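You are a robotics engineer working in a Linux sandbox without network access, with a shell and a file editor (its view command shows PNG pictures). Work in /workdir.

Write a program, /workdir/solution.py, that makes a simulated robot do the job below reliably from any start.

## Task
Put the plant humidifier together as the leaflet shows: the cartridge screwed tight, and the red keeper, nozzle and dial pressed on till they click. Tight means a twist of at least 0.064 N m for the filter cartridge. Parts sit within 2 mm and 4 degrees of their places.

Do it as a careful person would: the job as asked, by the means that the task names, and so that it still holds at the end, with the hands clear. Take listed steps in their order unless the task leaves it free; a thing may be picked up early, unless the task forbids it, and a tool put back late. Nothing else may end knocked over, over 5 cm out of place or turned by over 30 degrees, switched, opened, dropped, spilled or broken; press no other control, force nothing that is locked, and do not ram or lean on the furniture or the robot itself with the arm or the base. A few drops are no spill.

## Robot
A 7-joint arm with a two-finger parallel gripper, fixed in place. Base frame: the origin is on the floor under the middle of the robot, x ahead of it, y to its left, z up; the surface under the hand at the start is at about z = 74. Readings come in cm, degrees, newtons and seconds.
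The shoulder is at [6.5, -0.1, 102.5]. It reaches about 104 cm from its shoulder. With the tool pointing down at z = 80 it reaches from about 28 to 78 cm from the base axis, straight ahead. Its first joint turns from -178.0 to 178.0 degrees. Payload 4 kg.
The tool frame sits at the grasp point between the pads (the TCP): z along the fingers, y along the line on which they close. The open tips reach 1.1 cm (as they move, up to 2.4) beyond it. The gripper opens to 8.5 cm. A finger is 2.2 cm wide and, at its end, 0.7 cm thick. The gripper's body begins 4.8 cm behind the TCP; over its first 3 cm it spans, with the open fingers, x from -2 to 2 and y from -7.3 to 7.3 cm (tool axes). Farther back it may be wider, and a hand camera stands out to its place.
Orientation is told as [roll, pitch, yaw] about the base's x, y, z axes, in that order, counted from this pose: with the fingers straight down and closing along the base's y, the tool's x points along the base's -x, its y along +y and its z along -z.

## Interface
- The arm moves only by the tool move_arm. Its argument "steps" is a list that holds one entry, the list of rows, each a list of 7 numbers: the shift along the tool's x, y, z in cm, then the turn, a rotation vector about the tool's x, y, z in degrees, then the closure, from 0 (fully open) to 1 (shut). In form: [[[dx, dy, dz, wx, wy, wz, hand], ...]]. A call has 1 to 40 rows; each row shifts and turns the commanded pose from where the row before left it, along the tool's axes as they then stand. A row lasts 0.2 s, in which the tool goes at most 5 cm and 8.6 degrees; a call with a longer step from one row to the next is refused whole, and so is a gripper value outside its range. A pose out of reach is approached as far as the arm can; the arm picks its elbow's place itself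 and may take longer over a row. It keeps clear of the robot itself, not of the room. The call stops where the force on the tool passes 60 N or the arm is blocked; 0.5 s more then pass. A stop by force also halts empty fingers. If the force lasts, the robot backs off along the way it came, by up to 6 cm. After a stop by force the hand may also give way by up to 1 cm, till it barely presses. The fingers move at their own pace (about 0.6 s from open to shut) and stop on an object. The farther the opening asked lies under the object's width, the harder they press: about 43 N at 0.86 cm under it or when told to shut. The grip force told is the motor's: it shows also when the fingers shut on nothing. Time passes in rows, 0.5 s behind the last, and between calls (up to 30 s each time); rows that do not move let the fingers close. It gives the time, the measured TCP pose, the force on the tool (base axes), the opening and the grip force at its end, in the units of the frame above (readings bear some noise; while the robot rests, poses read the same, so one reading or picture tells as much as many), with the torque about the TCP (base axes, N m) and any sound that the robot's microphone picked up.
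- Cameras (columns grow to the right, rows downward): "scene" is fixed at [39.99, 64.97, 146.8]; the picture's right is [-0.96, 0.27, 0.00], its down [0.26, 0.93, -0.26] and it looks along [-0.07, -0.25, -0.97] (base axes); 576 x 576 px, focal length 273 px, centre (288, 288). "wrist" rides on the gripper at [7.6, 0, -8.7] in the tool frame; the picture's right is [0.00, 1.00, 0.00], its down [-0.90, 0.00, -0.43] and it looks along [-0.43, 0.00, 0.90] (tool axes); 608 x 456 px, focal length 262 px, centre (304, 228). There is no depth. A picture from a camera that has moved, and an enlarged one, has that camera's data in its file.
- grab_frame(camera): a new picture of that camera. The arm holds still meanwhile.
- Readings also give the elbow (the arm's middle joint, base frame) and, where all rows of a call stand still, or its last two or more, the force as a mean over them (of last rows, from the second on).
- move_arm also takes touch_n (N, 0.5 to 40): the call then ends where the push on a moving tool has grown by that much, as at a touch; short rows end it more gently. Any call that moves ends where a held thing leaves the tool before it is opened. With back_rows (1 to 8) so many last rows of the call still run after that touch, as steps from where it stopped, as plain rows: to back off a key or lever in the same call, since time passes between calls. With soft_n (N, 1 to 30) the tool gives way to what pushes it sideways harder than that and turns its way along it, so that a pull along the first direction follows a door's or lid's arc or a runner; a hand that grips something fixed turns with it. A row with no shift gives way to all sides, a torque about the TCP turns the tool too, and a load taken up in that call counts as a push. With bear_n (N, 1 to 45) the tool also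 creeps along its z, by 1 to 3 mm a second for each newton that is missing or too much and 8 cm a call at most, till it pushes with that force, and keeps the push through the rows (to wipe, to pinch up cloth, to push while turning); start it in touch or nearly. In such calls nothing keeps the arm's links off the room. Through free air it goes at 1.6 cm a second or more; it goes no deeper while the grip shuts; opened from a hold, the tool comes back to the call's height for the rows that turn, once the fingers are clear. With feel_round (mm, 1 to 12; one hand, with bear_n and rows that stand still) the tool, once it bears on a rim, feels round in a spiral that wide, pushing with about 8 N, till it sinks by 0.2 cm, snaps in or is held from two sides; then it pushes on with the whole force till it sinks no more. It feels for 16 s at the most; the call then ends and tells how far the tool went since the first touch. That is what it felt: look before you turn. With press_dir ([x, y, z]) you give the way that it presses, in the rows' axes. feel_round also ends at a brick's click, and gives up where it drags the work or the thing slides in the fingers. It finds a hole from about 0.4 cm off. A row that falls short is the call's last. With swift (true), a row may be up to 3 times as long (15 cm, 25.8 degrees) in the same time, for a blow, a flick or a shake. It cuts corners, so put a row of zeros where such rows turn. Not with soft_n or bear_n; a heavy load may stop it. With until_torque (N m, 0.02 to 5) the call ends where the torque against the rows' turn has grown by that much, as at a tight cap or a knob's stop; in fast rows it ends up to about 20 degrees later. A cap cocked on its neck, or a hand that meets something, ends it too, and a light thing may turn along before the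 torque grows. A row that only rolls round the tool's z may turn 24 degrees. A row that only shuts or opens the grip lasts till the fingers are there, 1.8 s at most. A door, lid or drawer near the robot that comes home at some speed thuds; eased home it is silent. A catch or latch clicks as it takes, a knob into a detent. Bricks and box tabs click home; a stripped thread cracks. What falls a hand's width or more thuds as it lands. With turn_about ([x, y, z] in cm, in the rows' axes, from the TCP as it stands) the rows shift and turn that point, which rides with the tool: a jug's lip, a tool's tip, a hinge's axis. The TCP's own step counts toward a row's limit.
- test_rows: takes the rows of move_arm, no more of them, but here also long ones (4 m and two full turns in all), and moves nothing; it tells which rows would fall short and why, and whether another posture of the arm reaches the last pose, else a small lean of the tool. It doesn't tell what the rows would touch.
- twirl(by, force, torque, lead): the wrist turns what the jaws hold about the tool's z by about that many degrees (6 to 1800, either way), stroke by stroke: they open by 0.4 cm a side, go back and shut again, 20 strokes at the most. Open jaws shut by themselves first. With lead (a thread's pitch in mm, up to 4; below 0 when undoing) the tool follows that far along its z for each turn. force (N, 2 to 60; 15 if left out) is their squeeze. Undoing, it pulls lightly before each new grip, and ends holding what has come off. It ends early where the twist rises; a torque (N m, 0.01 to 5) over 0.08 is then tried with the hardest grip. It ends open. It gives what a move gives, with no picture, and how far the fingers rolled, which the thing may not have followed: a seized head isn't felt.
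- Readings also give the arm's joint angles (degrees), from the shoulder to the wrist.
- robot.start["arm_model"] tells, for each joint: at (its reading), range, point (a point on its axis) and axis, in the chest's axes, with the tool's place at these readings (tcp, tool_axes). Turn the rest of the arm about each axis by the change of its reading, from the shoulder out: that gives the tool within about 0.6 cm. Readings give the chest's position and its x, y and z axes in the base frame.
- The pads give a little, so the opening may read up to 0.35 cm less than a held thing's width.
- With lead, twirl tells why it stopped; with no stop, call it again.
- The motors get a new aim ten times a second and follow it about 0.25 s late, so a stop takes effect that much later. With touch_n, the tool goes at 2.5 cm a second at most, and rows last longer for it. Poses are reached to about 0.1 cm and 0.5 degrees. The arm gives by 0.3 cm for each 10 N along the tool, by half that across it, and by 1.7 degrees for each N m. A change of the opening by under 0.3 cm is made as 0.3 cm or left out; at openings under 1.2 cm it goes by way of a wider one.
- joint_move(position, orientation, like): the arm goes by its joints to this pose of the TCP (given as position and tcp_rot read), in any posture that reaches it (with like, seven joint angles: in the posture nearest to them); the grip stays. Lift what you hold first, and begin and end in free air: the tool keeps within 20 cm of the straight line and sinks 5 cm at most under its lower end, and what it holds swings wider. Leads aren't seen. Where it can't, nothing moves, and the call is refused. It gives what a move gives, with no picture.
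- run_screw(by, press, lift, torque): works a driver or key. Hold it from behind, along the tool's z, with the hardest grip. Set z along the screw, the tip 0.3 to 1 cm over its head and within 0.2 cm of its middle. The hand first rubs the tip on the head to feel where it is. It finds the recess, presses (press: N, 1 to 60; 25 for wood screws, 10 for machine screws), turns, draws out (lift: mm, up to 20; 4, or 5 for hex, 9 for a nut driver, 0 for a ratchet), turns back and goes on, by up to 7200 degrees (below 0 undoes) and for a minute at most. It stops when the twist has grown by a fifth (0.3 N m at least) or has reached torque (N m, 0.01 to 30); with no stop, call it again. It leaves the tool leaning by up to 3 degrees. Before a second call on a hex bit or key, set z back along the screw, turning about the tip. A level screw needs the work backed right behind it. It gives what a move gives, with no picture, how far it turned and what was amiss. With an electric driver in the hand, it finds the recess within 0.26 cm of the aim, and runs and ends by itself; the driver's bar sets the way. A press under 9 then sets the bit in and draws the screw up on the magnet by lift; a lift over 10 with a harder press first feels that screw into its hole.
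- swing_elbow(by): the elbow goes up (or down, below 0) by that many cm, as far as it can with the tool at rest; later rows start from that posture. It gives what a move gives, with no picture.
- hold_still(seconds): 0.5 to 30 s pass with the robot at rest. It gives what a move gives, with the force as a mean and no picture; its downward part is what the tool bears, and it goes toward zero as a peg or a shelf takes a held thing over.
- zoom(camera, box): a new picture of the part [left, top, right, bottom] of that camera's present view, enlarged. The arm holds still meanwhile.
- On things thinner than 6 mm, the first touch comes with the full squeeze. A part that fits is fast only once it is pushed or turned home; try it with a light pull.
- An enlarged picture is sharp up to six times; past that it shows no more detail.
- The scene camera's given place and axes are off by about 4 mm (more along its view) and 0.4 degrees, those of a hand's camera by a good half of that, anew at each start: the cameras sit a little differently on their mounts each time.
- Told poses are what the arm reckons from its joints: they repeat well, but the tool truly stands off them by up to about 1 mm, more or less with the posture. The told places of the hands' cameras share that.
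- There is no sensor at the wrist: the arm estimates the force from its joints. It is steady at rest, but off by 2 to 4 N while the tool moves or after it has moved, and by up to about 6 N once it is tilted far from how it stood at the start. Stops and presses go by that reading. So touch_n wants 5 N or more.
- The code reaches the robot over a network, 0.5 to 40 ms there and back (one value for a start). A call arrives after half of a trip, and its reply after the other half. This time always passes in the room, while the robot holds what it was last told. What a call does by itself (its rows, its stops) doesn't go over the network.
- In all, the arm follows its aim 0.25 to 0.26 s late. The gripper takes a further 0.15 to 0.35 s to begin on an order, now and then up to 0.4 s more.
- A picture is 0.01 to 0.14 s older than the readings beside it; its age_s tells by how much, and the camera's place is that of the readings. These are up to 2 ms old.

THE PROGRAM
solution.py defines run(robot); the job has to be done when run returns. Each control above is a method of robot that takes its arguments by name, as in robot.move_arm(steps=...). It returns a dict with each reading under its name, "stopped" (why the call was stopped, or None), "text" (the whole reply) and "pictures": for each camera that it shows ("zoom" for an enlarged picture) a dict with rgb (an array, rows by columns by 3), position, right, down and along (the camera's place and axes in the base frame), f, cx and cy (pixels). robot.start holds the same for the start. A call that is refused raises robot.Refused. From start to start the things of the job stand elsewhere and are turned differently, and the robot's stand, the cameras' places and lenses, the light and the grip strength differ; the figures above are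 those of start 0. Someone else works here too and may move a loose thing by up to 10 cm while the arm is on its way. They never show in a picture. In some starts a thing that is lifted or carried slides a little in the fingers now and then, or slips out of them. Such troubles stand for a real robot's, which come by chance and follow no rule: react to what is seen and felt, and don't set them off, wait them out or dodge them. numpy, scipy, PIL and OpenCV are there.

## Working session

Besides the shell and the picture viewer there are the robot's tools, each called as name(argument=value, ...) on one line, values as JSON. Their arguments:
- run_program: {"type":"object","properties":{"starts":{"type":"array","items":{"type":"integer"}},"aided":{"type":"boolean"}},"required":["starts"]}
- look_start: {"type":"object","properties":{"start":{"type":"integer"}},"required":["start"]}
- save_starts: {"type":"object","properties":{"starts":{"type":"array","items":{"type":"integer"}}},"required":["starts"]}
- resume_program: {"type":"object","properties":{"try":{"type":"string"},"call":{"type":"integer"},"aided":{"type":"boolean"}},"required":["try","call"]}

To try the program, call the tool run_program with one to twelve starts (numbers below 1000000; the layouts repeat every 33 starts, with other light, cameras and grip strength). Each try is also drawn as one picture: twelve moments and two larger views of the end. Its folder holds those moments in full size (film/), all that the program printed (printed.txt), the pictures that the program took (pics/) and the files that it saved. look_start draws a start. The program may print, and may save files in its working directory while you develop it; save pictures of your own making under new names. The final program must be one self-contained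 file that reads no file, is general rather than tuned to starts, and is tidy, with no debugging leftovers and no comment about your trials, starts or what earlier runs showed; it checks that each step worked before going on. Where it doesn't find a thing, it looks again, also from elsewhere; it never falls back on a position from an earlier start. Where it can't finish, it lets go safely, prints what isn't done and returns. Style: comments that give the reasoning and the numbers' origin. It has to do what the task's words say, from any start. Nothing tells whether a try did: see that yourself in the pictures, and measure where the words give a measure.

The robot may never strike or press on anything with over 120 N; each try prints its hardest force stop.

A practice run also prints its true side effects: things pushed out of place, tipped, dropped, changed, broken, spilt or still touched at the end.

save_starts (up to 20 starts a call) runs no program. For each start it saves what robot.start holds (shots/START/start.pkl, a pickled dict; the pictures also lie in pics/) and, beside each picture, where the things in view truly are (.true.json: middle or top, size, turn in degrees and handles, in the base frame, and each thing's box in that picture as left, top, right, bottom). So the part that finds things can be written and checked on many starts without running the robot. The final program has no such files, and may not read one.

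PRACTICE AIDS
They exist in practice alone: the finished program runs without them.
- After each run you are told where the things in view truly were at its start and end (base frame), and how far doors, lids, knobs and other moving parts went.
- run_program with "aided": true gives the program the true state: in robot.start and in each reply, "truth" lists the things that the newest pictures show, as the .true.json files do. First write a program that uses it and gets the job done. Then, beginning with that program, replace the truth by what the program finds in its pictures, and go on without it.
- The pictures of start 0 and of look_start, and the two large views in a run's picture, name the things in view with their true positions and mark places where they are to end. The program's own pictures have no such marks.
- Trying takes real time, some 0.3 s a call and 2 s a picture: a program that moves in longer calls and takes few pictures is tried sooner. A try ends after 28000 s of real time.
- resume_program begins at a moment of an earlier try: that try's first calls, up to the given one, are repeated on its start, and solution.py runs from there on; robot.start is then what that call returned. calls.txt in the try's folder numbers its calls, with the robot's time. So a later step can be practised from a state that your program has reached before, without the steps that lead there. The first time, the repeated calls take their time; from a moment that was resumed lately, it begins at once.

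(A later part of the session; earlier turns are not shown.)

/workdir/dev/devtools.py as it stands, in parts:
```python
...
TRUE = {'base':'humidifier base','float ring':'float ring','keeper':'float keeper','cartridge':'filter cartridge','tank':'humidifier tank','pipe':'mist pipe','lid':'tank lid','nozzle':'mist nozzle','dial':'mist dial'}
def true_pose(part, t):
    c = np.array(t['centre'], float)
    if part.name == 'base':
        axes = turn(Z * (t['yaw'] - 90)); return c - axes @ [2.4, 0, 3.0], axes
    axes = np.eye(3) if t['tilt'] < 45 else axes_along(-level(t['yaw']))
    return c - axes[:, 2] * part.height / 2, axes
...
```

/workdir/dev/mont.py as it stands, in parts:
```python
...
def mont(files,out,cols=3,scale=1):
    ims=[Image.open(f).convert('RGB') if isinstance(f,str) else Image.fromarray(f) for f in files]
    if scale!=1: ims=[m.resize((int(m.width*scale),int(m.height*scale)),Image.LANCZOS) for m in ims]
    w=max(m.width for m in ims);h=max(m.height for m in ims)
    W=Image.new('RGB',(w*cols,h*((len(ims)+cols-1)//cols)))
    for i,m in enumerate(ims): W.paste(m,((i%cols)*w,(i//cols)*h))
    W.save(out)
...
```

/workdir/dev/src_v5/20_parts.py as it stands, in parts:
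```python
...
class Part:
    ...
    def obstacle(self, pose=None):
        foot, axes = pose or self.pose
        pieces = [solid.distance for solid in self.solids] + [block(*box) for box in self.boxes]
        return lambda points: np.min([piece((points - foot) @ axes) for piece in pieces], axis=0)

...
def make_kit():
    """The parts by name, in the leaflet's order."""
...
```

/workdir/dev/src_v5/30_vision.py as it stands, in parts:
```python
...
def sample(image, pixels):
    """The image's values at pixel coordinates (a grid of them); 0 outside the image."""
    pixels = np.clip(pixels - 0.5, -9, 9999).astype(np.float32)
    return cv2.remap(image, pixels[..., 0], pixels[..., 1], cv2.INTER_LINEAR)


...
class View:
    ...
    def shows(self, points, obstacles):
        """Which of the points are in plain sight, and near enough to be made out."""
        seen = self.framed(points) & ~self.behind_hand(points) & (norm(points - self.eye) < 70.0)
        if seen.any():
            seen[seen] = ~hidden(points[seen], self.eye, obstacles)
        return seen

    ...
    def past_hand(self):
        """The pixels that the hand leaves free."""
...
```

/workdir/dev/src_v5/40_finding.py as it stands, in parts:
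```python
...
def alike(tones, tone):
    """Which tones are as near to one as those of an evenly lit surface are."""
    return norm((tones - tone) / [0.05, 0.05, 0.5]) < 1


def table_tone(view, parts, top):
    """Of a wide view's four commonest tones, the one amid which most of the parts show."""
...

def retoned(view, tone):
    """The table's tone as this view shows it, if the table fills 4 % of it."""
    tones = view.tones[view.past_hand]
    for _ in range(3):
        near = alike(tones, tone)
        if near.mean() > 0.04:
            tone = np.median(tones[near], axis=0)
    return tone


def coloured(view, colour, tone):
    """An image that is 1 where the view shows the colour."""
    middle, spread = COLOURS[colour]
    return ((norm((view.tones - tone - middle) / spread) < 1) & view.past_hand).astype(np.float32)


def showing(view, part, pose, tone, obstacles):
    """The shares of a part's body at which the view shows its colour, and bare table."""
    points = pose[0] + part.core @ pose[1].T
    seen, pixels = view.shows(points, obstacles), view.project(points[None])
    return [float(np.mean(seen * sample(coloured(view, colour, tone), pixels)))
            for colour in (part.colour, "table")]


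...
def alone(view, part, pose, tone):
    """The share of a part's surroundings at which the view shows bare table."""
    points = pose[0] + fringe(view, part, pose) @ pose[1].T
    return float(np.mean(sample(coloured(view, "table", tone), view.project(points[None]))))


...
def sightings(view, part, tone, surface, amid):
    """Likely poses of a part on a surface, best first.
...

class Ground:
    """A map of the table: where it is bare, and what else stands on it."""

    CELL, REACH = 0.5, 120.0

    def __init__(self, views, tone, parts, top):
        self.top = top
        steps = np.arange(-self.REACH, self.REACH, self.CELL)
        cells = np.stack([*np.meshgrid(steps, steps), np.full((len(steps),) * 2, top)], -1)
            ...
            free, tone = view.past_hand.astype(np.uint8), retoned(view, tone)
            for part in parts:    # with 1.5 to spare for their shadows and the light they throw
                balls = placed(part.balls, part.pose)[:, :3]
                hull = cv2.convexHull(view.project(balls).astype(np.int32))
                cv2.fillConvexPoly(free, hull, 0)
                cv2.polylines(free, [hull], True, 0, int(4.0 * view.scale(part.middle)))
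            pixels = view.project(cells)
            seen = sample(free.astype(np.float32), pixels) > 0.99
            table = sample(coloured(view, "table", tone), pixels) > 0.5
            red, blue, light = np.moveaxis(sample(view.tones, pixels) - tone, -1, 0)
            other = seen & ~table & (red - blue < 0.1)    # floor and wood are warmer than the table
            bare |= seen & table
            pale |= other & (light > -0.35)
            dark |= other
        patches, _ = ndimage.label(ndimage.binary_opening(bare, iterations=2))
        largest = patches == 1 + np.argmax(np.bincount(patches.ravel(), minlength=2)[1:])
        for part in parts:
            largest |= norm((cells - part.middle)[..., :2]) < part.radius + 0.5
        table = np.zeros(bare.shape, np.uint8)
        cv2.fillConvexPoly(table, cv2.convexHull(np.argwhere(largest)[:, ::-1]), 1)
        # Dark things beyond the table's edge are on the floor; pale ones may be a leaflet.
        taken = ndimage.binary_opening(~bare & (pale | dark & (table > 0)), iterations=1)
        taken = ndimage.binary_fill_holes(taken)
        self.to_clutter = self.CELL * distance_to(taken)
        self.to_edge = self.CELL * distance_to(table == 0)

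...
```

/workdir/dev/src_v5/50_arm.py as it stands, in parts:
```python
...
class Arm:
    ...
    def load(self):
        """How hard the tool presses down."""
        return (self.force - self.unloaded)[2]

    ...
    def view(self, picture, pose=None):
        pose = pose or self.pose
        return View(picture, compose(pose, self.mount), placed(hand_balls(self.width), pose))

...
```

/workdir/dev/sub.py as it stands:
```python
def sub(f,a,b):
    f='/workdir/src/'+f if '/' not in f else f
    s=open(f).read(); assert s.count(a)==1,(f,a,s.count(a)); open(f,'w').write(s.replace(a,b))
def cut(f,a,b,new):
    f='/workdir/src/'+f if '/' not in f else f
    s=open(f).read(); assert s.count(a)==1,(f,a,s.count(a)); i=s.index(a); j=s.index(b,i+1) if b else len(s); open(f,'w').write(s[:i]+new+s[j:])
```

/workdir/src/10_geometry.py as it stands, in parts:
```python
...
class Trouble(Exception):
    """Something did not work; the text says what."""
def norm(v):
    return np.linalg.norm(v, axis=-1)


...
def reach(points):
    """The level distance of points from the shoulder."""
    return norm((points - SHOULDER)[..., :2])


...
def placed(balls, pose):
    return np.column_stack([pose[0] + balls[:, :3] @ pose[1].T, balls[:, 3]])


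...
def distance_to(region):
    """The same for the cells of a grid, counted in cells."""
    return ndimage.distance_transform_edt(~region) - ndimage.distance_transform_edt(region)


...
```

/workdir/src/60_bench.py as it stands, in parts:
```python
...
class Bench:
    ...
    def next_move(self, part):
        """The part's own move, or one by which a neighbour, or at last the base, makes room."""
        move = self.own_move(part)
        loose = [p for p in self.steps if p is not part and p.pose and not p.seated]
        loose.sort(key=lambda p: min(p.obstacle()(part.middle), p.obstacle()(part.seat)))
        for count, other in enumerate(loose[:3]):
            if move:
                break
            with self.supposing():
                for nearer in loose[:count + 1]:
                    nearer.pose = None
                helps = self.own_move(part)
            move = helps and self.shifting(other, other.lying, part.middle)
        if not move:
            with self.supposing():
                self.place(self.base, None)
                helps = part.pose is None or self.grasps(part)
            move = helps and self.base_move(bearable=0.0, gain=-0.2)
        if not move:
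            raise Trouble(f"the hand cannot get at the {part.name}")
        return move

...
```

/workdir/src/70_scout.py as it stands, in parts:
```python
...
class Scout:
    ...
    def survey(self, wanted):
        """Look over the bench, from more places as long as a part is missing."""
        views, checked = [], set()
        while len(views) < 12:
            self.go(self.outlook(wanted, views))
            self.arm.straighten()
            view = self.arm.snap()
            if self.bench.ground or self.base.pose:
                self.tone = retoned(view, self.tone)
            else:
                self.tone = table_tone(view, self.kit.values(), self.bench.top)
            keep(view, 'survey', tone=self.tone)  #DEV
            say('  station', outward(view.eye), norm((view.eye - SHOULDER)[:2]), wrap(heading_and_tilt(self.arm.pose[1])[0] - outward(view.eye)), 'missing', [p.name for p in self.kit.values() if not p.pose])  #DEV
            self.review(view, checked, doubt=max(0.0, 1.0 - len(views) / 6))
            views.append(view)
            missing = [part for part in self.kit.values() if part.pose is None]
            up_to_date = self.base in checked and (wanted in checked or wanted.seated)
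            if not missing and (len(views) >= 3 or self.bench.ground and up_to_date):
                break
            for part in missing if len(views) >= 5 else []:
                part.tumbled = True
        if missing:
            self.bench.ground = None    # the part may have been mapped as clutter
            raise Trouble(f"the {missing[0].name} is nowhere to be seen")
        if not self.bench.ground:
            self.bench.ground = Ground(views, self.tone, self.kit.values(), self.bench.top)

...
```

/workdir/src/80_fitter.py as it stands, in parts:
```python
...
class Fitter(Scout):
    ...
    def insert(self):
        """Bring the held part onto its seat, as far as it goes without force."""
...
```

View /workdir/v/a.png

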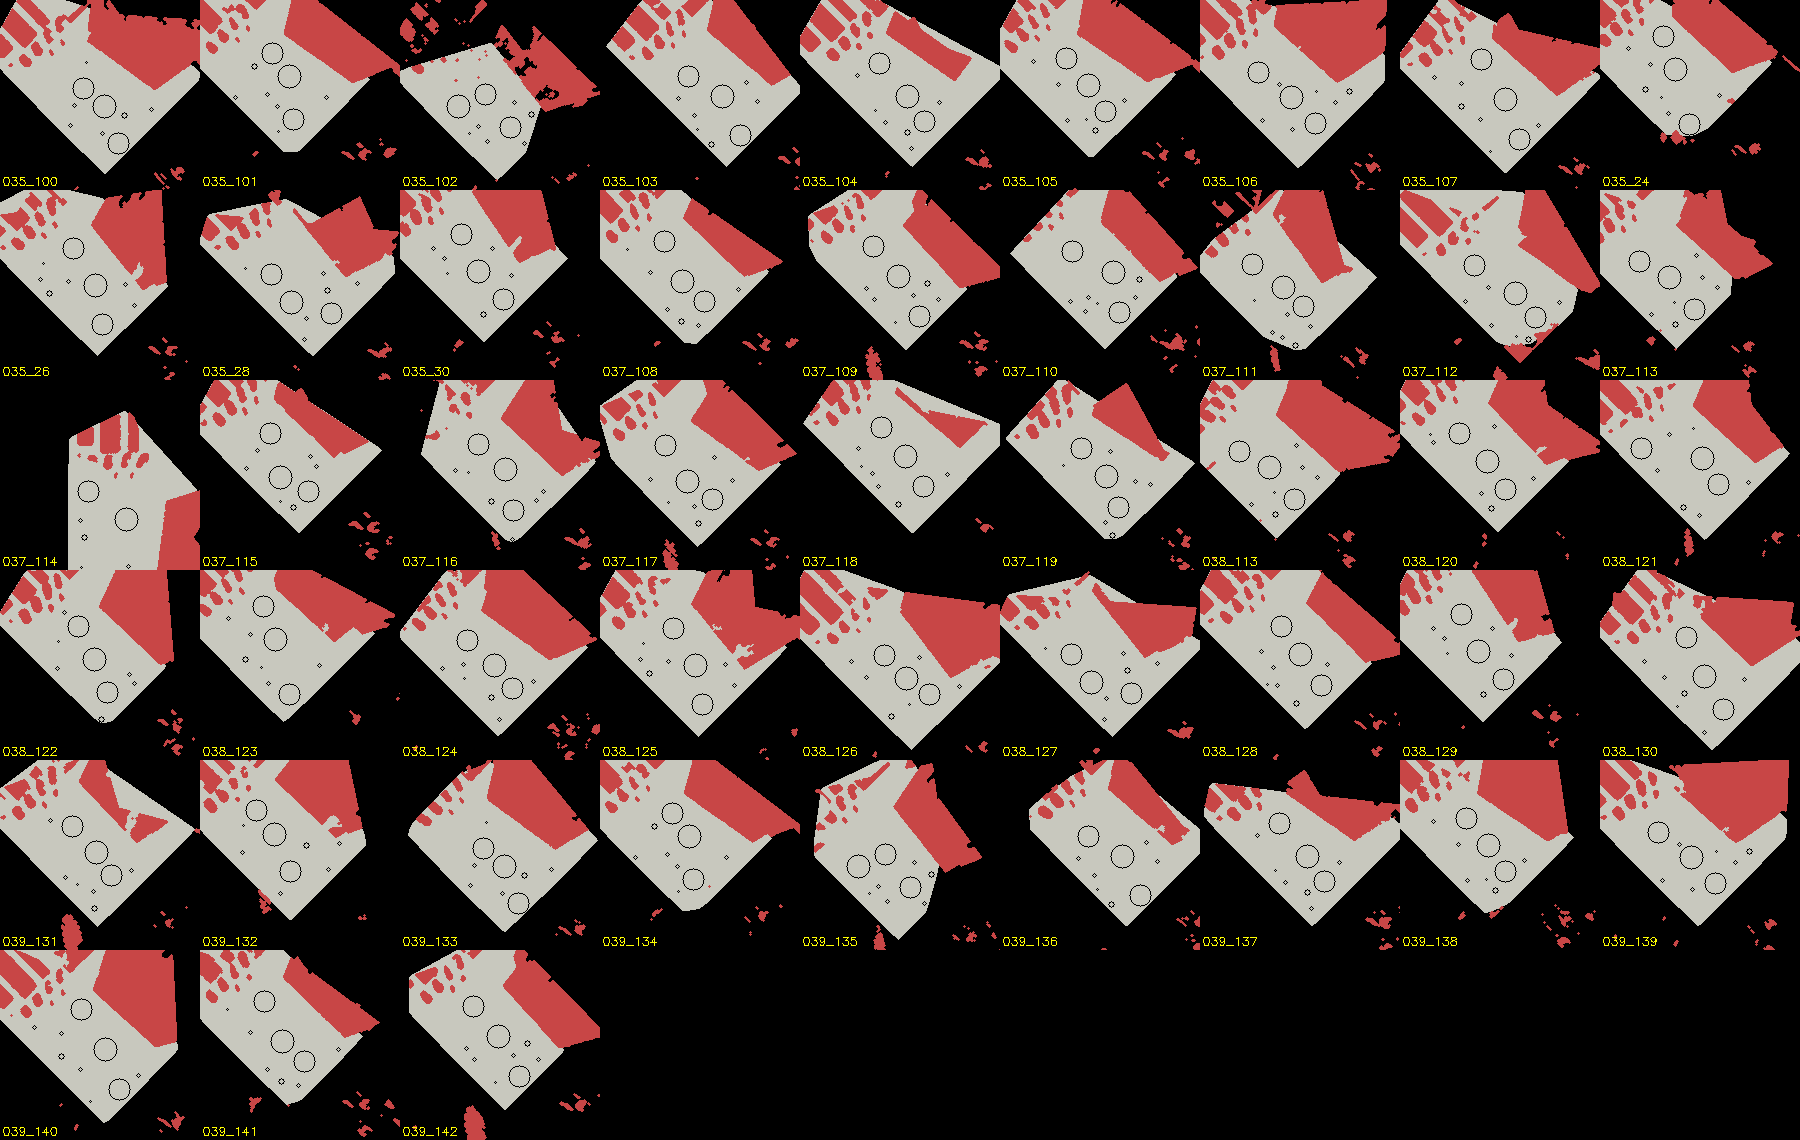

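```bash
cd /workdir && sed -n 75,112p src/30_vision.py; cat > dev/t_tone2.py <<'EOF'
import sys; argv=sys.argv; sys.argv=argv[:1]
exec(open('/workdir/dev/t_fuzz.py').read().split("if __name__")[0])
ims=[]
for d in argv[1:]:
    for f in sorted(glob.glob(d+'/k*survey.pkl'))[1:3]:
        v=load(f); tone=pickle.load(open(f,'rb'))['tone']; tone=retoned(v,tone)
        m=coloured(v,'table',tone)>0; dd=v.tones-tone
        a=v.rgb.copy(); a[m]=a[m]*.5+np.array([0,110,0])
        c=np.clip(128+np.dstack([dd[...,0]*1000,dd[...,2]*0,dd[...,1]*1000]),0,255).astype(np.uint8)
        ims+=[a,c]
mont(ims,'/workdir/v/a.png',4,.7)
EOF
python3 dev/t_tone2.py runs/037_start112 runs/035_start24 runs/035_start102 runs/039_start135
```

```text
        gain = (pitch / 8 / (image.mean(axis=2) + 25))[..., None]
        gx, gy = cv2.Sobel(image, -1, 1, 0) * gain, cv2.Sobel(image, -1, 0, 1) * gain
        return np.dstack([(gx * gx).sum(2), (gx * gy).sum(2), (gy * gy).sum(2)])

    def on_edges(self, points, tangents, pitch):
        """How well the points lie on edges that run their way; strong ones count as clear ones."""
        pixels = self.project(points)
        tx, ty = np.moveaxis(unit(self.project(points + 0.01 * tangents) - pixels), -1, 0)
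        xx, xy, yy = np.moveaxis(sample(self.edginess(pitch), pixels), -1, 0)
        across = xx * ty * ty - 2 * xy * tx * ty + yy * tx * tx
        return (across ** 2 / (xx + yy + 1e-9) / (across + 0.04 ** 2)) ** 2

    @cached_property
    def grain(self):
        """The usual change from one pixel to the next where there is no edge."""
        return np.median(norm(np.diff(self.smooth(1.0)[::4], axis=1)))

    @cached_property
    def tones(self):
        """Each pixel's log red/green, log blue/green and log brightness.

        Light and colour cast only add a constant to these.
        """
        red, green, blue = np.moveaxis(np.log(self.smooth(1.0) + 8), -1, 0)
        return np.dstack([red - green, blue - green, (red + green + blue) / 3])

    @cached_property
    def past_hand(self):
        """The pixels that the hand leaves free."""
        width, height = self.size
        grid = np.stack(np.meshgrid(np.arange(2, width, 4), np.arange(2, height, 4)), -1)
        covered = self.behind_hand(self.eye + 50 * self.rays(grid.reshape(-1, 2)))
        covered = cv2.dilate(covered.reshape(grid.shape[:2]).astype(np.uint8), np.ones((3, 3)))
        return cv2.resize(covered, (width, height), interpolation=cv2.INTER_NEAREST) == 0


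class Outline:
    """The edges of a part that a view should show, and their matches in the picture."""
```

View /workdir/v/a.png

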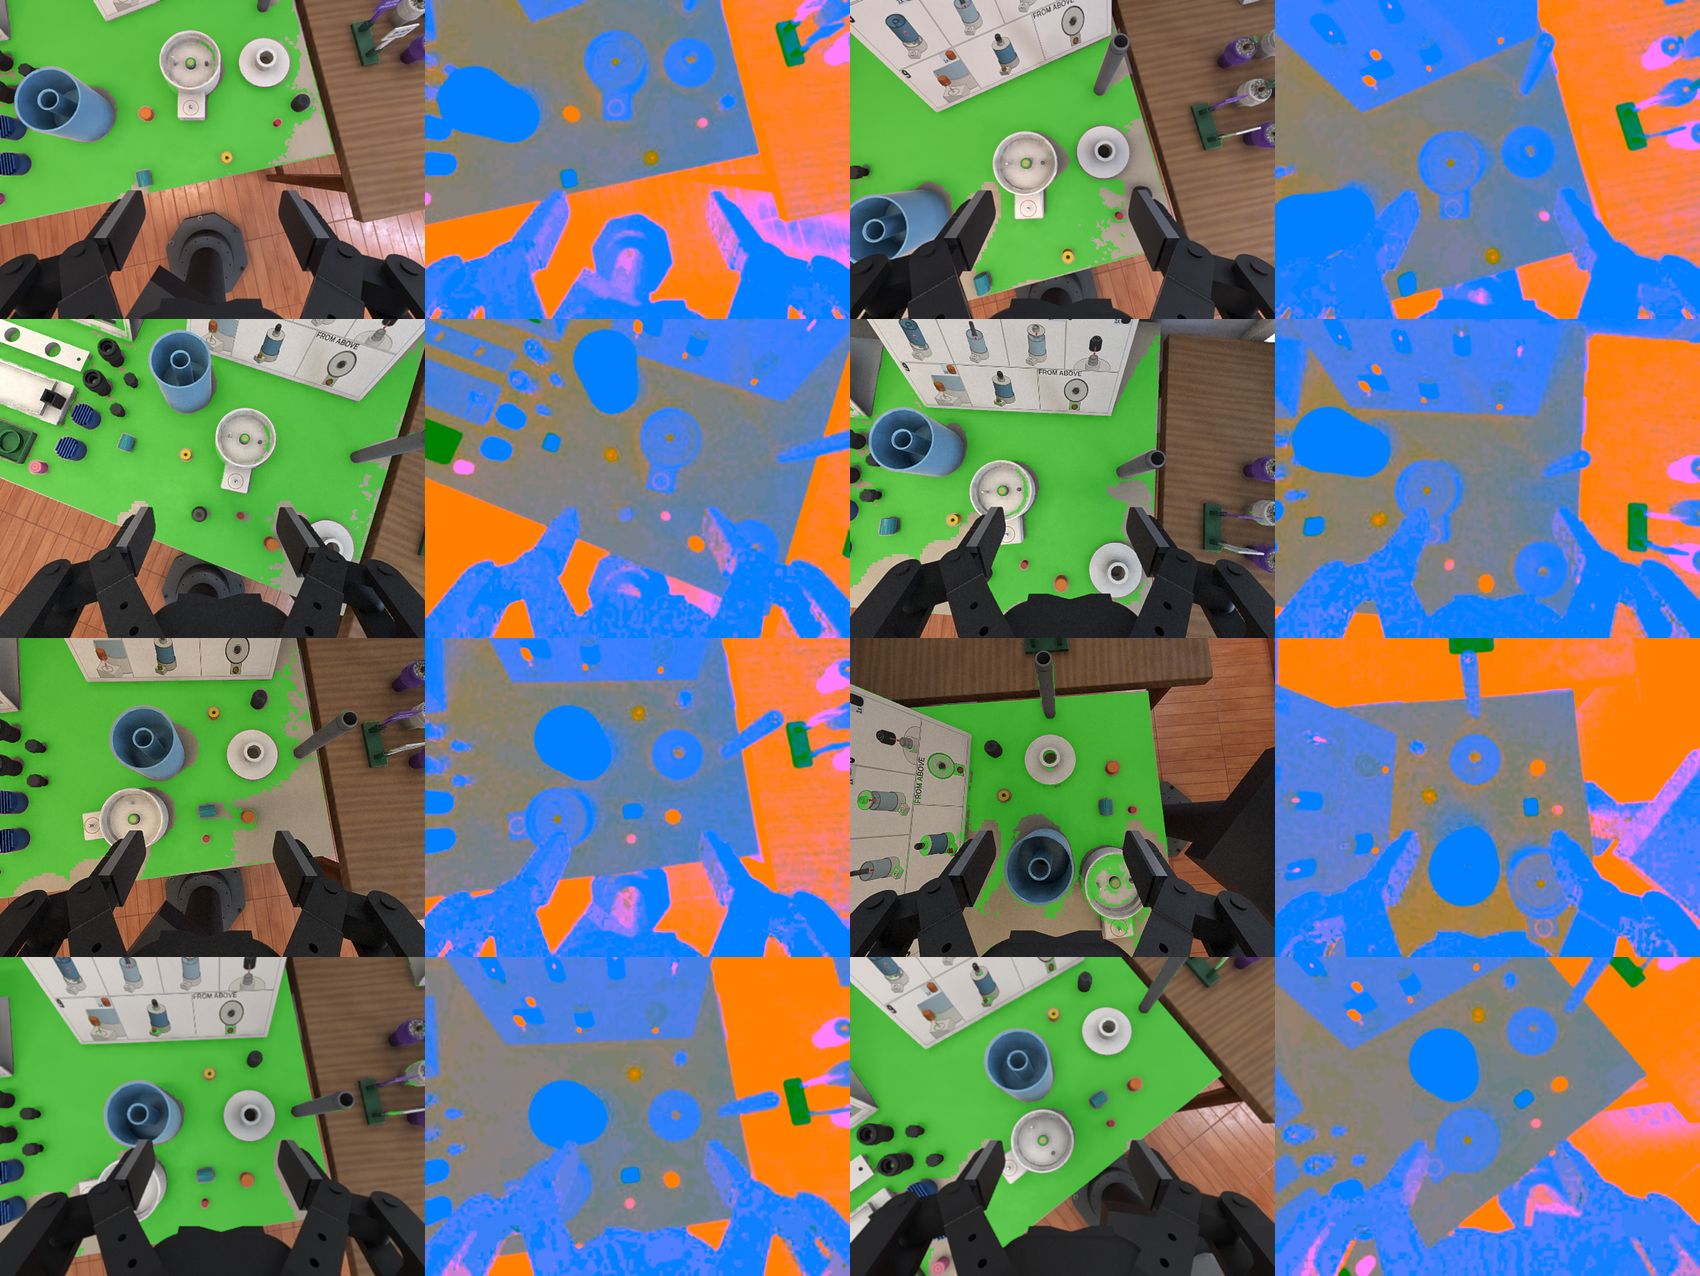

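```bash
cd /workdir && cat > dev/t_sight.py <<'EOF'
import sys; argv=sys.argv; sys.argv=argv[:1]
exec(open('/workdir/dev/t_fuzz.py').read().split("if __name__")[0])
fn=globals().get('even_out') or retoned
C=Counter()
for d in argv[1:]:
    fs=sorted(glob.glob(d+'/k*.pkl')); 
    for f in fs:
        if 'cal_' in f: break
        if 'survey' not in f: continue
        k=pickle.load(open(f,'rb')); v=load(f); tone=fn(v,k['tone']); kit=make_kit()
        for n,p in kit.items():
            if TRUE[n] in k['truth']: p.pose=true_pose(p,k['truth'][TRUE[n]])
        for n,p in kit.items():
            ss=sightings(v,p,tone,74.,'table')
            hit=[p.pose is not None and norm((s[0]+s[1][:,2]*p.height/2-p.middle)[:2])<1.8 for s in ss]
            C[n,'false']+=len(ss)-sum(hit)
            if p.pose and v.shows(placed(p.balls,p.pose)[:,:3],[o.obstacle() for o in kit.values() if o.pose and o is not p]).mean()>.85:
                C[n,'n']+=1; C[n,'hit']+=any(hit); C[n,'first']+=bool(hit and hit[0]); C[n,'alone']+=alone(v,p,p.pose,tone)
                own,bare=showing(v,p,p.pose,tone,[]); C[n,'own']+=own; C[n,'bare']+=bare
                if not any(hit): print('miss',f[5:],n,'own %.2f alone %.2f'%(own,alone(v,p,p.pose,tone)))
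for n in kit: print('%-11s'%n,*[(k,C[n,k]) for k in ('n','hit','first','false')],*['%s %.3f'%(k,C[n,k]/C[n,'n']) for k in ('alone','own','bare')])
EOF
time python3 dev/t_sight.py runs/03[5789]_start* > /tmp/before.txt; cat /tmp/before.txt
cat > /tmp/ed4.py <<'EOF'
import sys; sys.path.insert(0,'/workdir/dev')
from sub import sub, cut
D='40_finding.py'; S='70_scout.py'
cut(D,'def retoned(view, tone):','def coloured(','''def even_out(view, tone):
    """Gives the table's tone as a wide view shows it, if the table fills 4 % of it.

    The light's colour drifts across the table; that slope is taken out of the view's tones.
    """
    places = np.moveaxis(np.indices(view.past_hand.shape), 0, -1) / view.f
    for _ in range(5):
        near = alike(view.tones, tone) & view.past_hand
        if near.sum() > 0.04 * view.past_hand.sum():
            offsets, tones = places - places[near].mean(axis=0), view.tones[near]
            spread = np.cov(offsets[near].T) + 0.01 * np.eye(2)    # a small patch tells little
            slope = np.linalg.solve(spread, offsets[near].T @ tones / len(tones))
            view.tones = (view.tones - offsets @ (slope * [1, 1, 0])).astype(np.float32)
            tone = np.median(view.tones[near], axis=0)
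    return tone


''')
sub(D,'retoned(view, tone)','even_out(view, tone)')
sub(S,'''            if self.bench.ground or self.base.pose:
                self.tone = retoned(view, self.tone)
            else:
                self.tone = table_tone(view, self.kit.values(), self.bench.top)
''','''            if not (self.bench.ground or self.base.pose):
                self.tone = table_tone(view, self.kit.values(), self.bench.top)
            self.tone = even_out(view, self.tone)
''')
sub('/workdir/dev/t_tone2.py','retoned','even_out')
EOF
python3 /tmp/ed4.py && dev/build.sh;  time python3 dev/t_sight.py runs/03[5789]_start* > /tmp/after.txt; cat /tmp/after.txt; python3 dev/t_tone2.py runs/037_start112 runs/035_start24 runs/035_start102 runs/039_start135
```

```text
miss 035_start100/k012_survey.pkl dial own 0.39 alone 0.59
miss 035_start103/k010_survey.pkl float ring own 0.41 alone 0.56
miss 035_start104/k012_survey.pkl cartridge own 0.19 alone 0.56
miss 035_start26/k012_survey.pkl nozzle own 0.33 alone 1.00
miss 037_start108/k011_survey.pkl dial own 0.30 alone 0.29
miss 038_start113/k012_survey.pkl nozzle own 0.33 alone 0.12
miss 038_start128/k011_survey.pkl keeper own 0.36 alone 0.43
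miss 038_start129/k013_survey.pkl base own 0.77 alone 0.69
miss 039_start135/k001_survey.pkl base own 0.64 alone 0.40
base        ('n', 140) ('hit', 138) ('first', 137) ('false', np.int64(140)) alone 0.861 own 0.940 bare 0.053
float ring  ('n', 143) ('hit', 142) ('first', 142) ('false', np.int64(6)) alone 0.888 own 0.869 bare 0.006
keeper      ('n', 136) ('hit', 135) ('first', 135) ('false', np.int64(0)) alone 0.901 own 0.732 bare 0.022
cartridge   ('n', 128) ('hit', 127) ('first', 127) ('false', np.int64(0)) alone 0.863 own 0.839 bare 0.007
tank        ('n', 106) ('hit', 106) ('first', 106) ('false', np.int64(0)) alone 0.746 own 0.773 bare 0.001
pipe        ('n', 90) ('hit', 90) ('first', 90) ('false', np.int64(42)) alone 0.614 own 0.811 bare 0.097
lid         ('n', 120) ('hit', 120) ('first', 120) ('false', np.int64(194)) alone 0.939 own 0.960 bare 0.028
nozzle      ('n', 124) ('hit', 122) ('first', 111) ('false', np.int64(951)) alone 0.938 own 0.863 bare 0.099
dial        ('n', 128) ('hit', 126) ('first', 126) ('false', np.int64(0)) alone 0.897 own 0.783 bare 0.004
NO ATTR view __dict__ 2250
miss 035_start100/k012_survey.pkl dial own 0.39 alone 0.59
miss 035_start102/k013_survey.pkl base own 0.58 alone 0.50
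miss 035_start103/k010_survey.pkl float ring own 0.41 alone 0.56
miss 035_start104/k012_survey.pkl cartridge own 0.19 alone 0.56
miss 035_start26/k012_survey.pkl nozzle own 0.33 alone 1.00
miss 037_start108/k011_survey.pkl dial own 0.31 alone 0.29
miss 037_start112/k001_survey.pkl base own 0.68 alone 0.69
miss 038_start113/k012_survey.pkl nozzle own 0.33 alone 0.12
miss 038_start128/k011_survey.pkl keeper own 0.36 alone 0.43
miss 039_start135/k001_survey.pkl base own 0.64 alone 0.41
miss 039_start140/k002_survey.pkl nozzle own 0.26 alone 0.76
base        ('n', 140) ('hit', 137) ('first', 136) ('false', np.int64(105)) alone 0.891 own 0.922 bare 0.076
float ring  ('n', 143) ('hit', 142) ('first', 142) ('false', np.int64(4)) alone 0.883 own 0.873 bare 0.005
keeper      ('n', 136) ('hit', 135) ('first', 135) ('false', np.int64(0)) alone 0.905 own 0.736 bare 0.020
cartridge   ('n', 128) ('hit', 127) ('first', 127) ('false', np.int64(0)) alone 0.874 own 0.838 bare 0.007
tank        ('n', 106) ('hit', 106) ('first', 106) ('false', np.int64(0)) alone 0.724 own 0.780 bare 0.001
pipe        ('n', 90) ('hit', 90) ('first', 90) ('false', np.int64(51)) alone 0.629 own 0.766 bare 0.133
lid         ('n', 120) ('hit', 120) ('first', 120) ('false', np.int64(206)) alone 0.949 own 0.940 bare 0.058
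nozzle      ('n', 124) ('hit', 121) ('first', 108) ('false', np.int64(944)) alone 0.946 own 0.846 bare 0.116
dial        ('n', 128) ('hit', 126) ('first', 126) ('false', np.int64(1)) alone 0.888 own 0.796 bare 0.003
real	2m4.240s
user	2m18.334s
sys	0m3.152s

real	2m11.825s
user	2m25.649s
sys	0m3.225s
```

View /workdir/v/a.png

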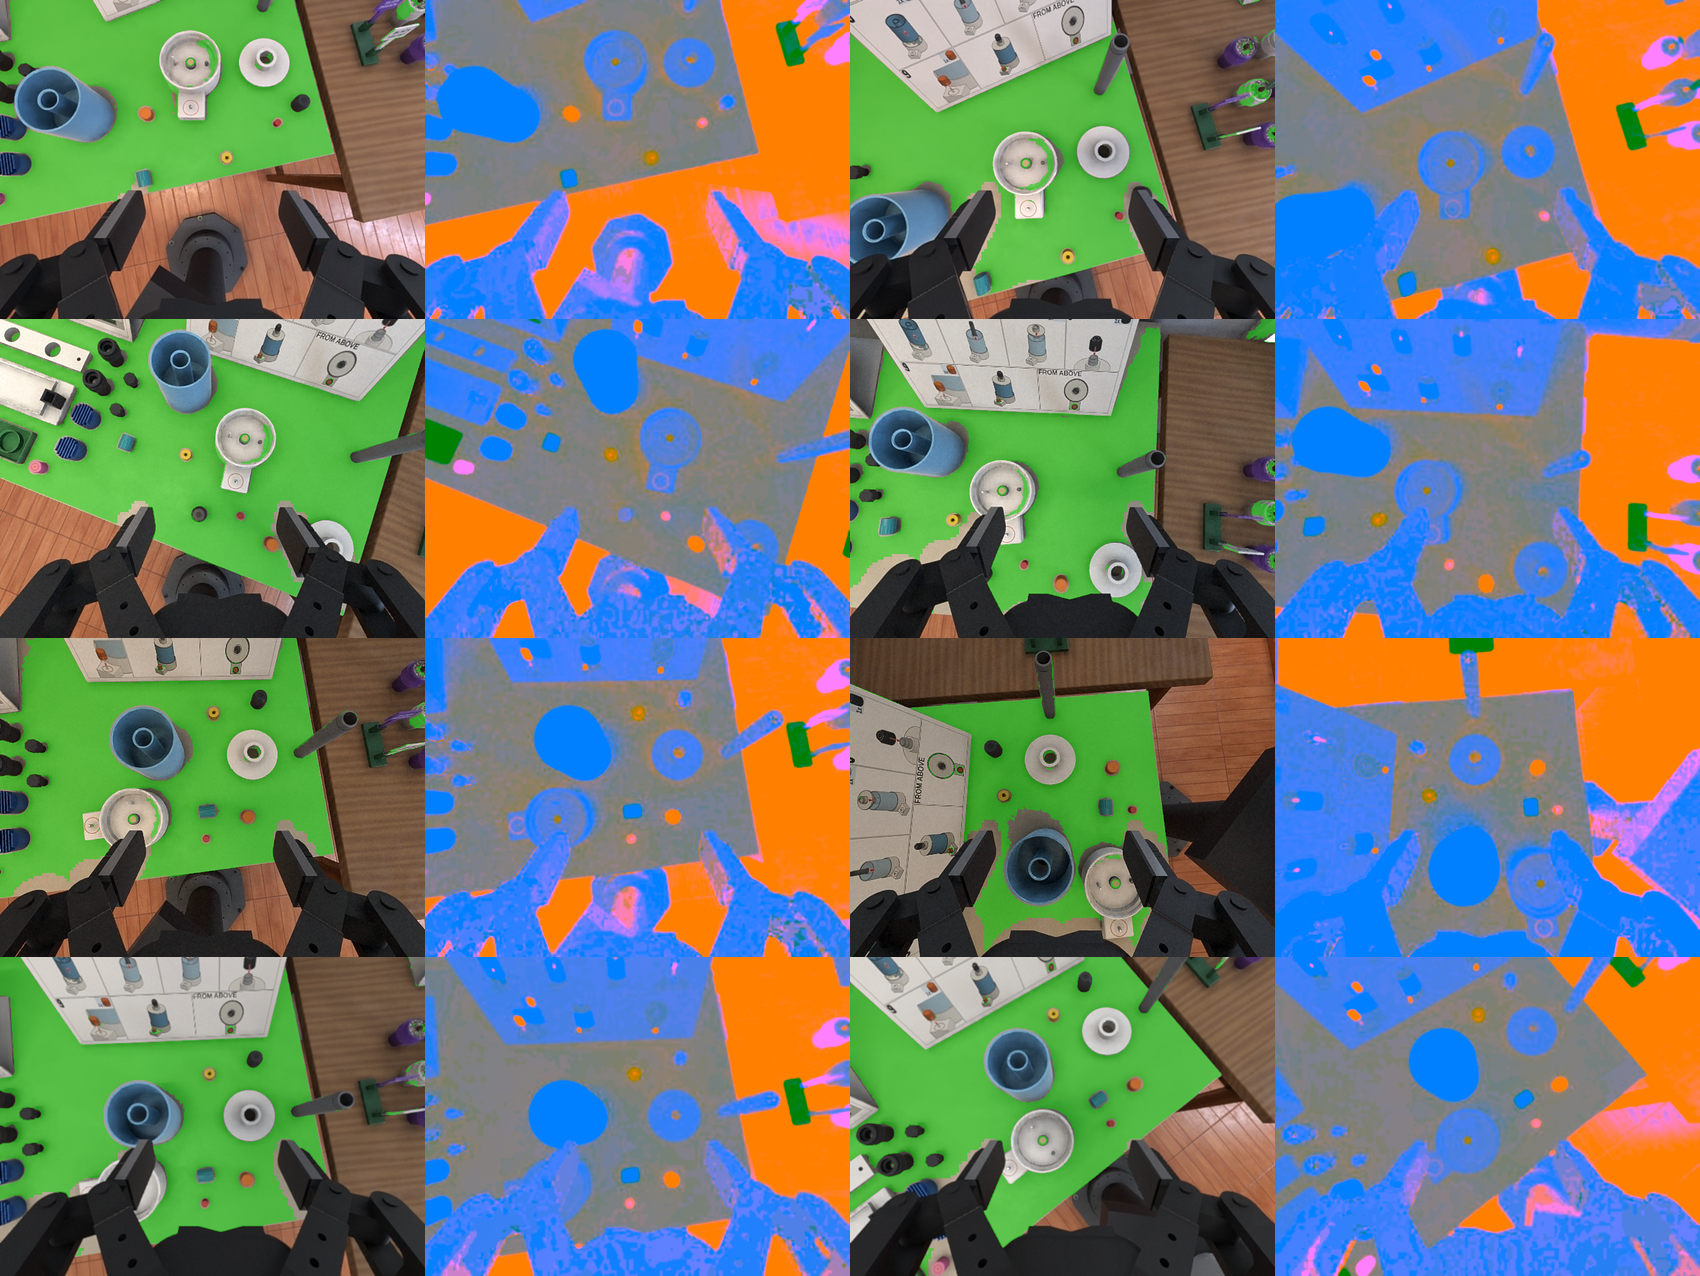

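```bash
cd /workdir && cat > /tmp/ed5.py <<'EOF'
import sys; sys.path.insert(0,'/workdir/dev')
from sub import sub, cut
D='40_finding.py'; S='70_scout.py'
cut(D,'def even_out(view, tone):','def coloured(','''def retoned(view, tone):
    """The table's tone as a wide view shows it, if it fills 4 % of that, and the tone's drift.

    The table is paler towards one side, so the drift is a slope over the view.
    """
    places, drift = np.moveaxis(np.indices(view.past_hand.shape), 0, -1) / view.f, 0.0
    for _ in range(5):
        near = alike(view.tones, tone + drift) & view.past_hand
        if near.sum() > 0.04 * view.past_hand.sum():
            offsets, tones = places - places[near].mean(axis=0), view.tones[near]
            spread = np.cov(offsets[near].T) + 0.01 * np.eye(2)    # a small patch tells little
            slope = np.linalg.solve(spread, offsets[near].T @ tones / len(tones))
            tone, drift = tones.mean(axis=0), offsets @ (slope * [1, 1, 0])
    return tone, drift


''')
sub(D,'free, tone = view.past_hand.astype(np.uint8), even_out(view, tone)','free, (tone, drift) = view.past_hand.astype(np.uint8), retoned(view, tone)')
sub(D,'table = sample(coloured(view, "table", tone), pixels) > 0.5','table = sample(coloured(view, "table", tone + drift), pixels) > 0.5')
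sub(S,'self.tone = even_out(view, self.tone)','self.tone, _ = retoned(view, self.tone)')
sub('/workdir/dev/t_tone2.py','even_out(v,tone)','sum(retoned(v,tone))')
sub('/workdir/dev/t_sight.py',"tone=fn(v,k['tone'])","tone=fn(v,k['tone'])[0]")
EOF
python3 /tmp/ed5.py && dev/build.sh;  (python3 dev/t_sight.py runs/03[5789]_start* > /tmp/after.txt & python3 dev/t_maps.py runs/03[5789]_start*; wait); cat /tmp/after.txt
```

```text
NO ATTR view __dict__ 2249
miss 035_start100/k012_survey.pkl dial own 0.39 alone 0.59
miss 035_start103/k010_survey.pkl float ring own 0.41 alone 0.56
miss 035_start104/k012_survey.pkl cartridge own 0.19 alone 0.56
miss 035_start26/k012_survey.pkl nozzle own 0.33 alone 1.00
miss 037_start108/k011_survey.pkl dial own 0.30 alone 0.29
miss 038_start113/k012_survey.pkl nozzle own 0.33 alone 0.12
miss 038_start127/k012_survey.pkl base own 0.89 alone 0.54
miss 038_start128/k011_survey.pkl keeper own 0.36 alone 0.43
miss 038_start129/k013_survey.pkl base own 0.78 alone 0.78
miss 039_start135/k001_survey.pkl base own 0.64 alone 0.41
miss 039_start140/k002_survey.pkl nozzle own 0.26 alone 0.76
base        ('n', 140) ('hit', 137) ('first', 136) ('false', np.int64(142)) alone 0.878 own 0.944 bare 0.054
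float ring  ('n', 143) ('hit', 142) ('first', 142) ('false', np.int64(7)) alone 0.886 own 0.869 bare 0.006
keeper      ('n', 136) ('hit', 135) ('first', 135) ('false', np.int64(0)) alone 0.908 own 0.731 bare 0.022
cartridge   ('n', 128) ('hit', 127) ('first', 127) ('false', np.int64(0)) alone 0.868 own 0.839 bare 0.007
tank        ('n', 106) ('hit', 106) ('first', 106) ('false', np.int64(0)) alone 0.756 own 0.771 bare 0.001
pipe        ('n', 90) ('hit', 90) ('first', 90) ('false', np.int64(46)) alone 0.618 own 0.806 bare 0.104
lid         ('n', 120) ('hit', 120) ('first', 120) ('false', np.int64(188)) alone 0.943 own 0.961 bare 0.030
nozzle      ('n', 124) ('hit', 121) ('first', 110) ('false', np.int64(908)) alone 0.943 own 0.855 bare 0.105
dial        ('n', 128) ('hit', 126) ('first', 126) ('false', np.int64(0)) alone 0.900 own 0.786 bare 0.004
```

View /workdir/v/a.png

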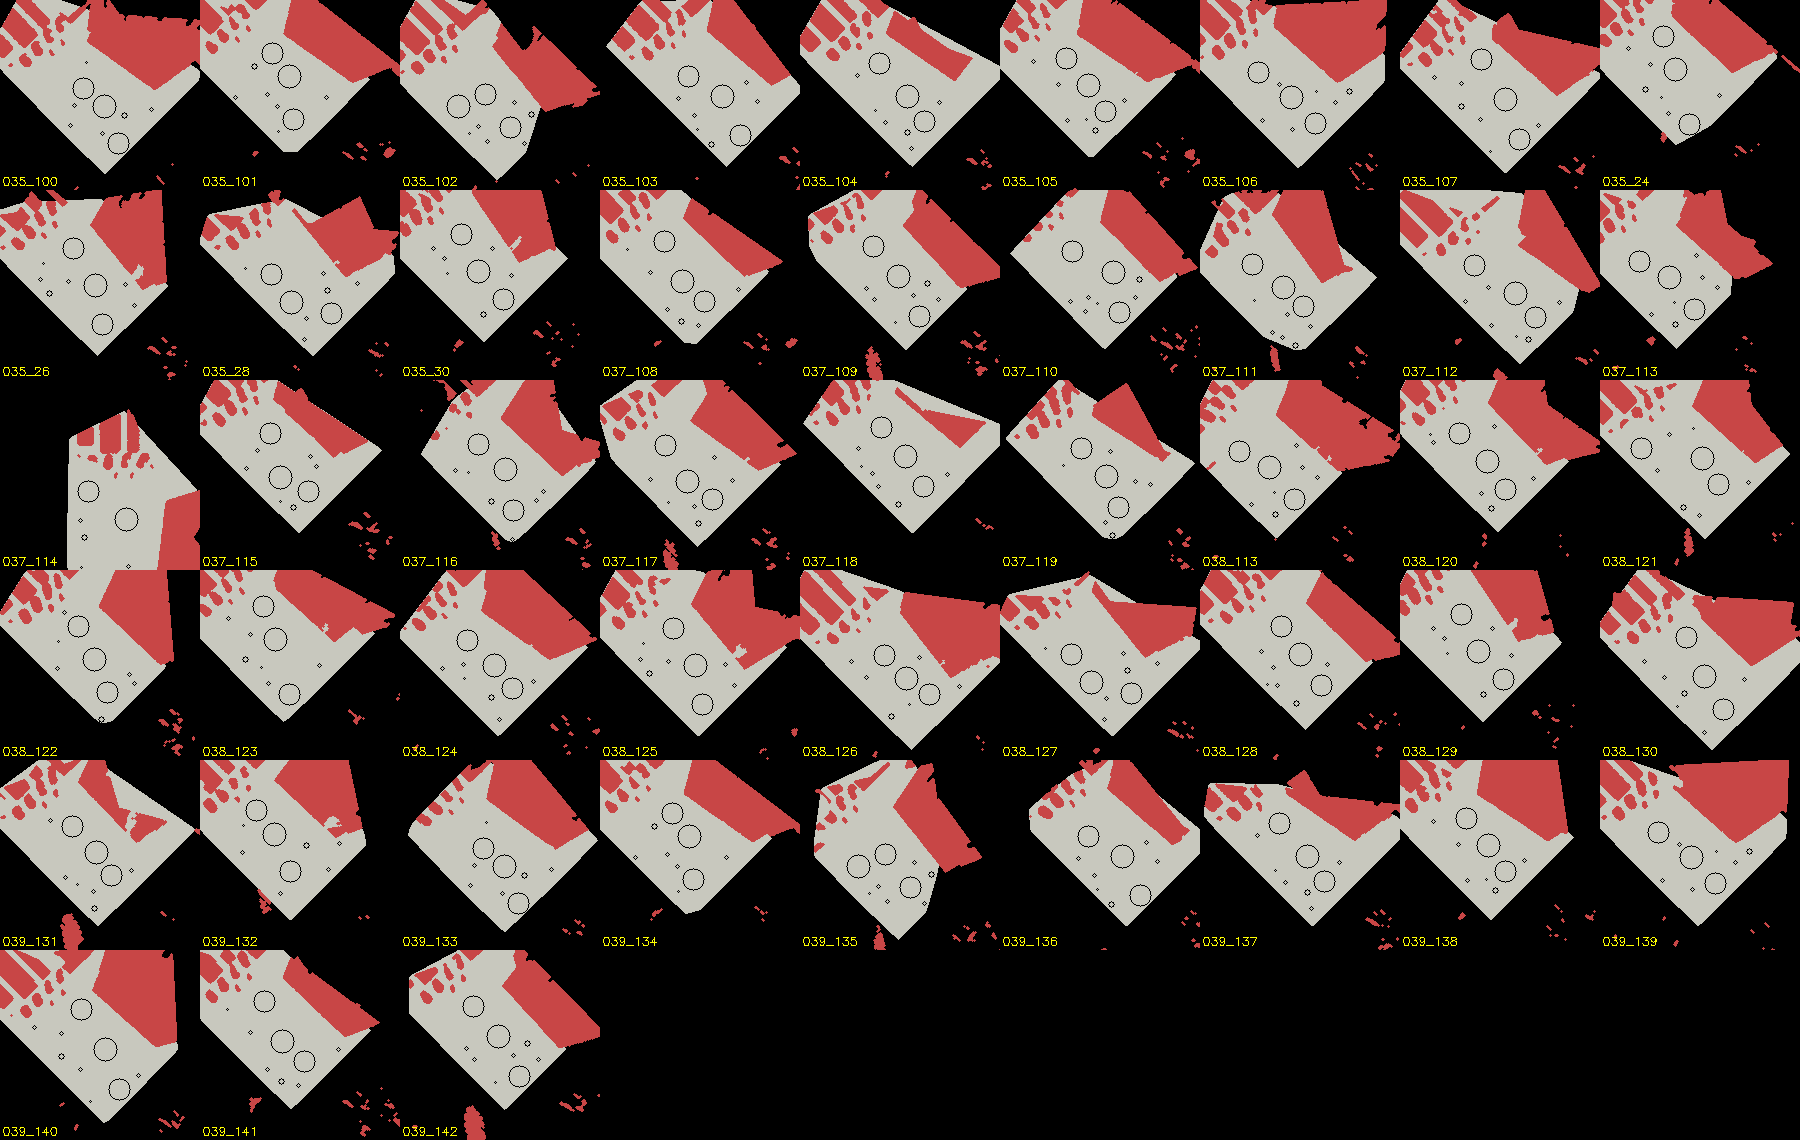

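```bash
cd /workdir && cat > /tmp/ed6.py <<'EOF'
import sys; sys.path.insert(0,'/workdir/dev')
from sub import sub, cut
D='40_finding.py'; B='60_bench.py'
cut(D,'        table = np.zeros(bare.shape, np.uint8)','        self.to_clutter =','''        table = enclosed(largest)
        gangway = enclosed(table | (reach(cells) < 1.0)) & ~table    # between robot and table
        # Dark things beyond the table's edge are on the floor; pale ones may be a leaflet.
        taken = ndimage.binary_opening(~bare & (pale & ~gangway | dark & table), iterations=1)
        taken = ndimage.binary_fill_holes(taken)
''')
sub(D,'distance_to(table == 0)','distance_to(~table)')
sub(D,'class Ground:','''def enclosed(region):
    """The convex hull of a grid's cells."""
    hull = cv2.convexHull(np.argwhere(region)[:, ::-1])
    return cv2.fillConvexPoly(np.zeros(region.shape, np.uint8), hull, 1) > 0


class Ground:''')
sub(B,'''        if not move:
            raise Trouble(f"the hand cannot get at the {part.name}")''','''        if not move:
            self.ground = None    # a shadow or a gleam may have been mapped as clutter
            raise Trouble(f"the hand cannot get at the {part.name}")''')
EOF
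python3 /tmp/ed6.py && dev/build.sh; python3 dev/t_maps.py runs/037_start11[126] runs/039_start13[125] runs/035_start{24,102} runs/037_start114; grep -n "ground" src/70_scout.py src/80_fitter.py | cut -c1-140
```

```text
NO ATTR view __dict__ 2256
src/70_scout.py:210:        groups = [] if self.bench.ground else [(spots + Z, anywhere)]
src/70_scout.py:248:            if not (self.bench.ground or self.base.pose):
src/70_scout.py:257:            if not missing and (len(views) >= 3 or self.bench.ground and up_to_date):
src/70_scout.py:262:            self.bench.ground = None    # the part may have been mapped as clutter
src/70_scout.py:264:        if not self.bench.ground:
src/70_scout.py:265:            self.bench.ground = Ground(views, self.tone, self.kit.values(), self.bench.top)
```

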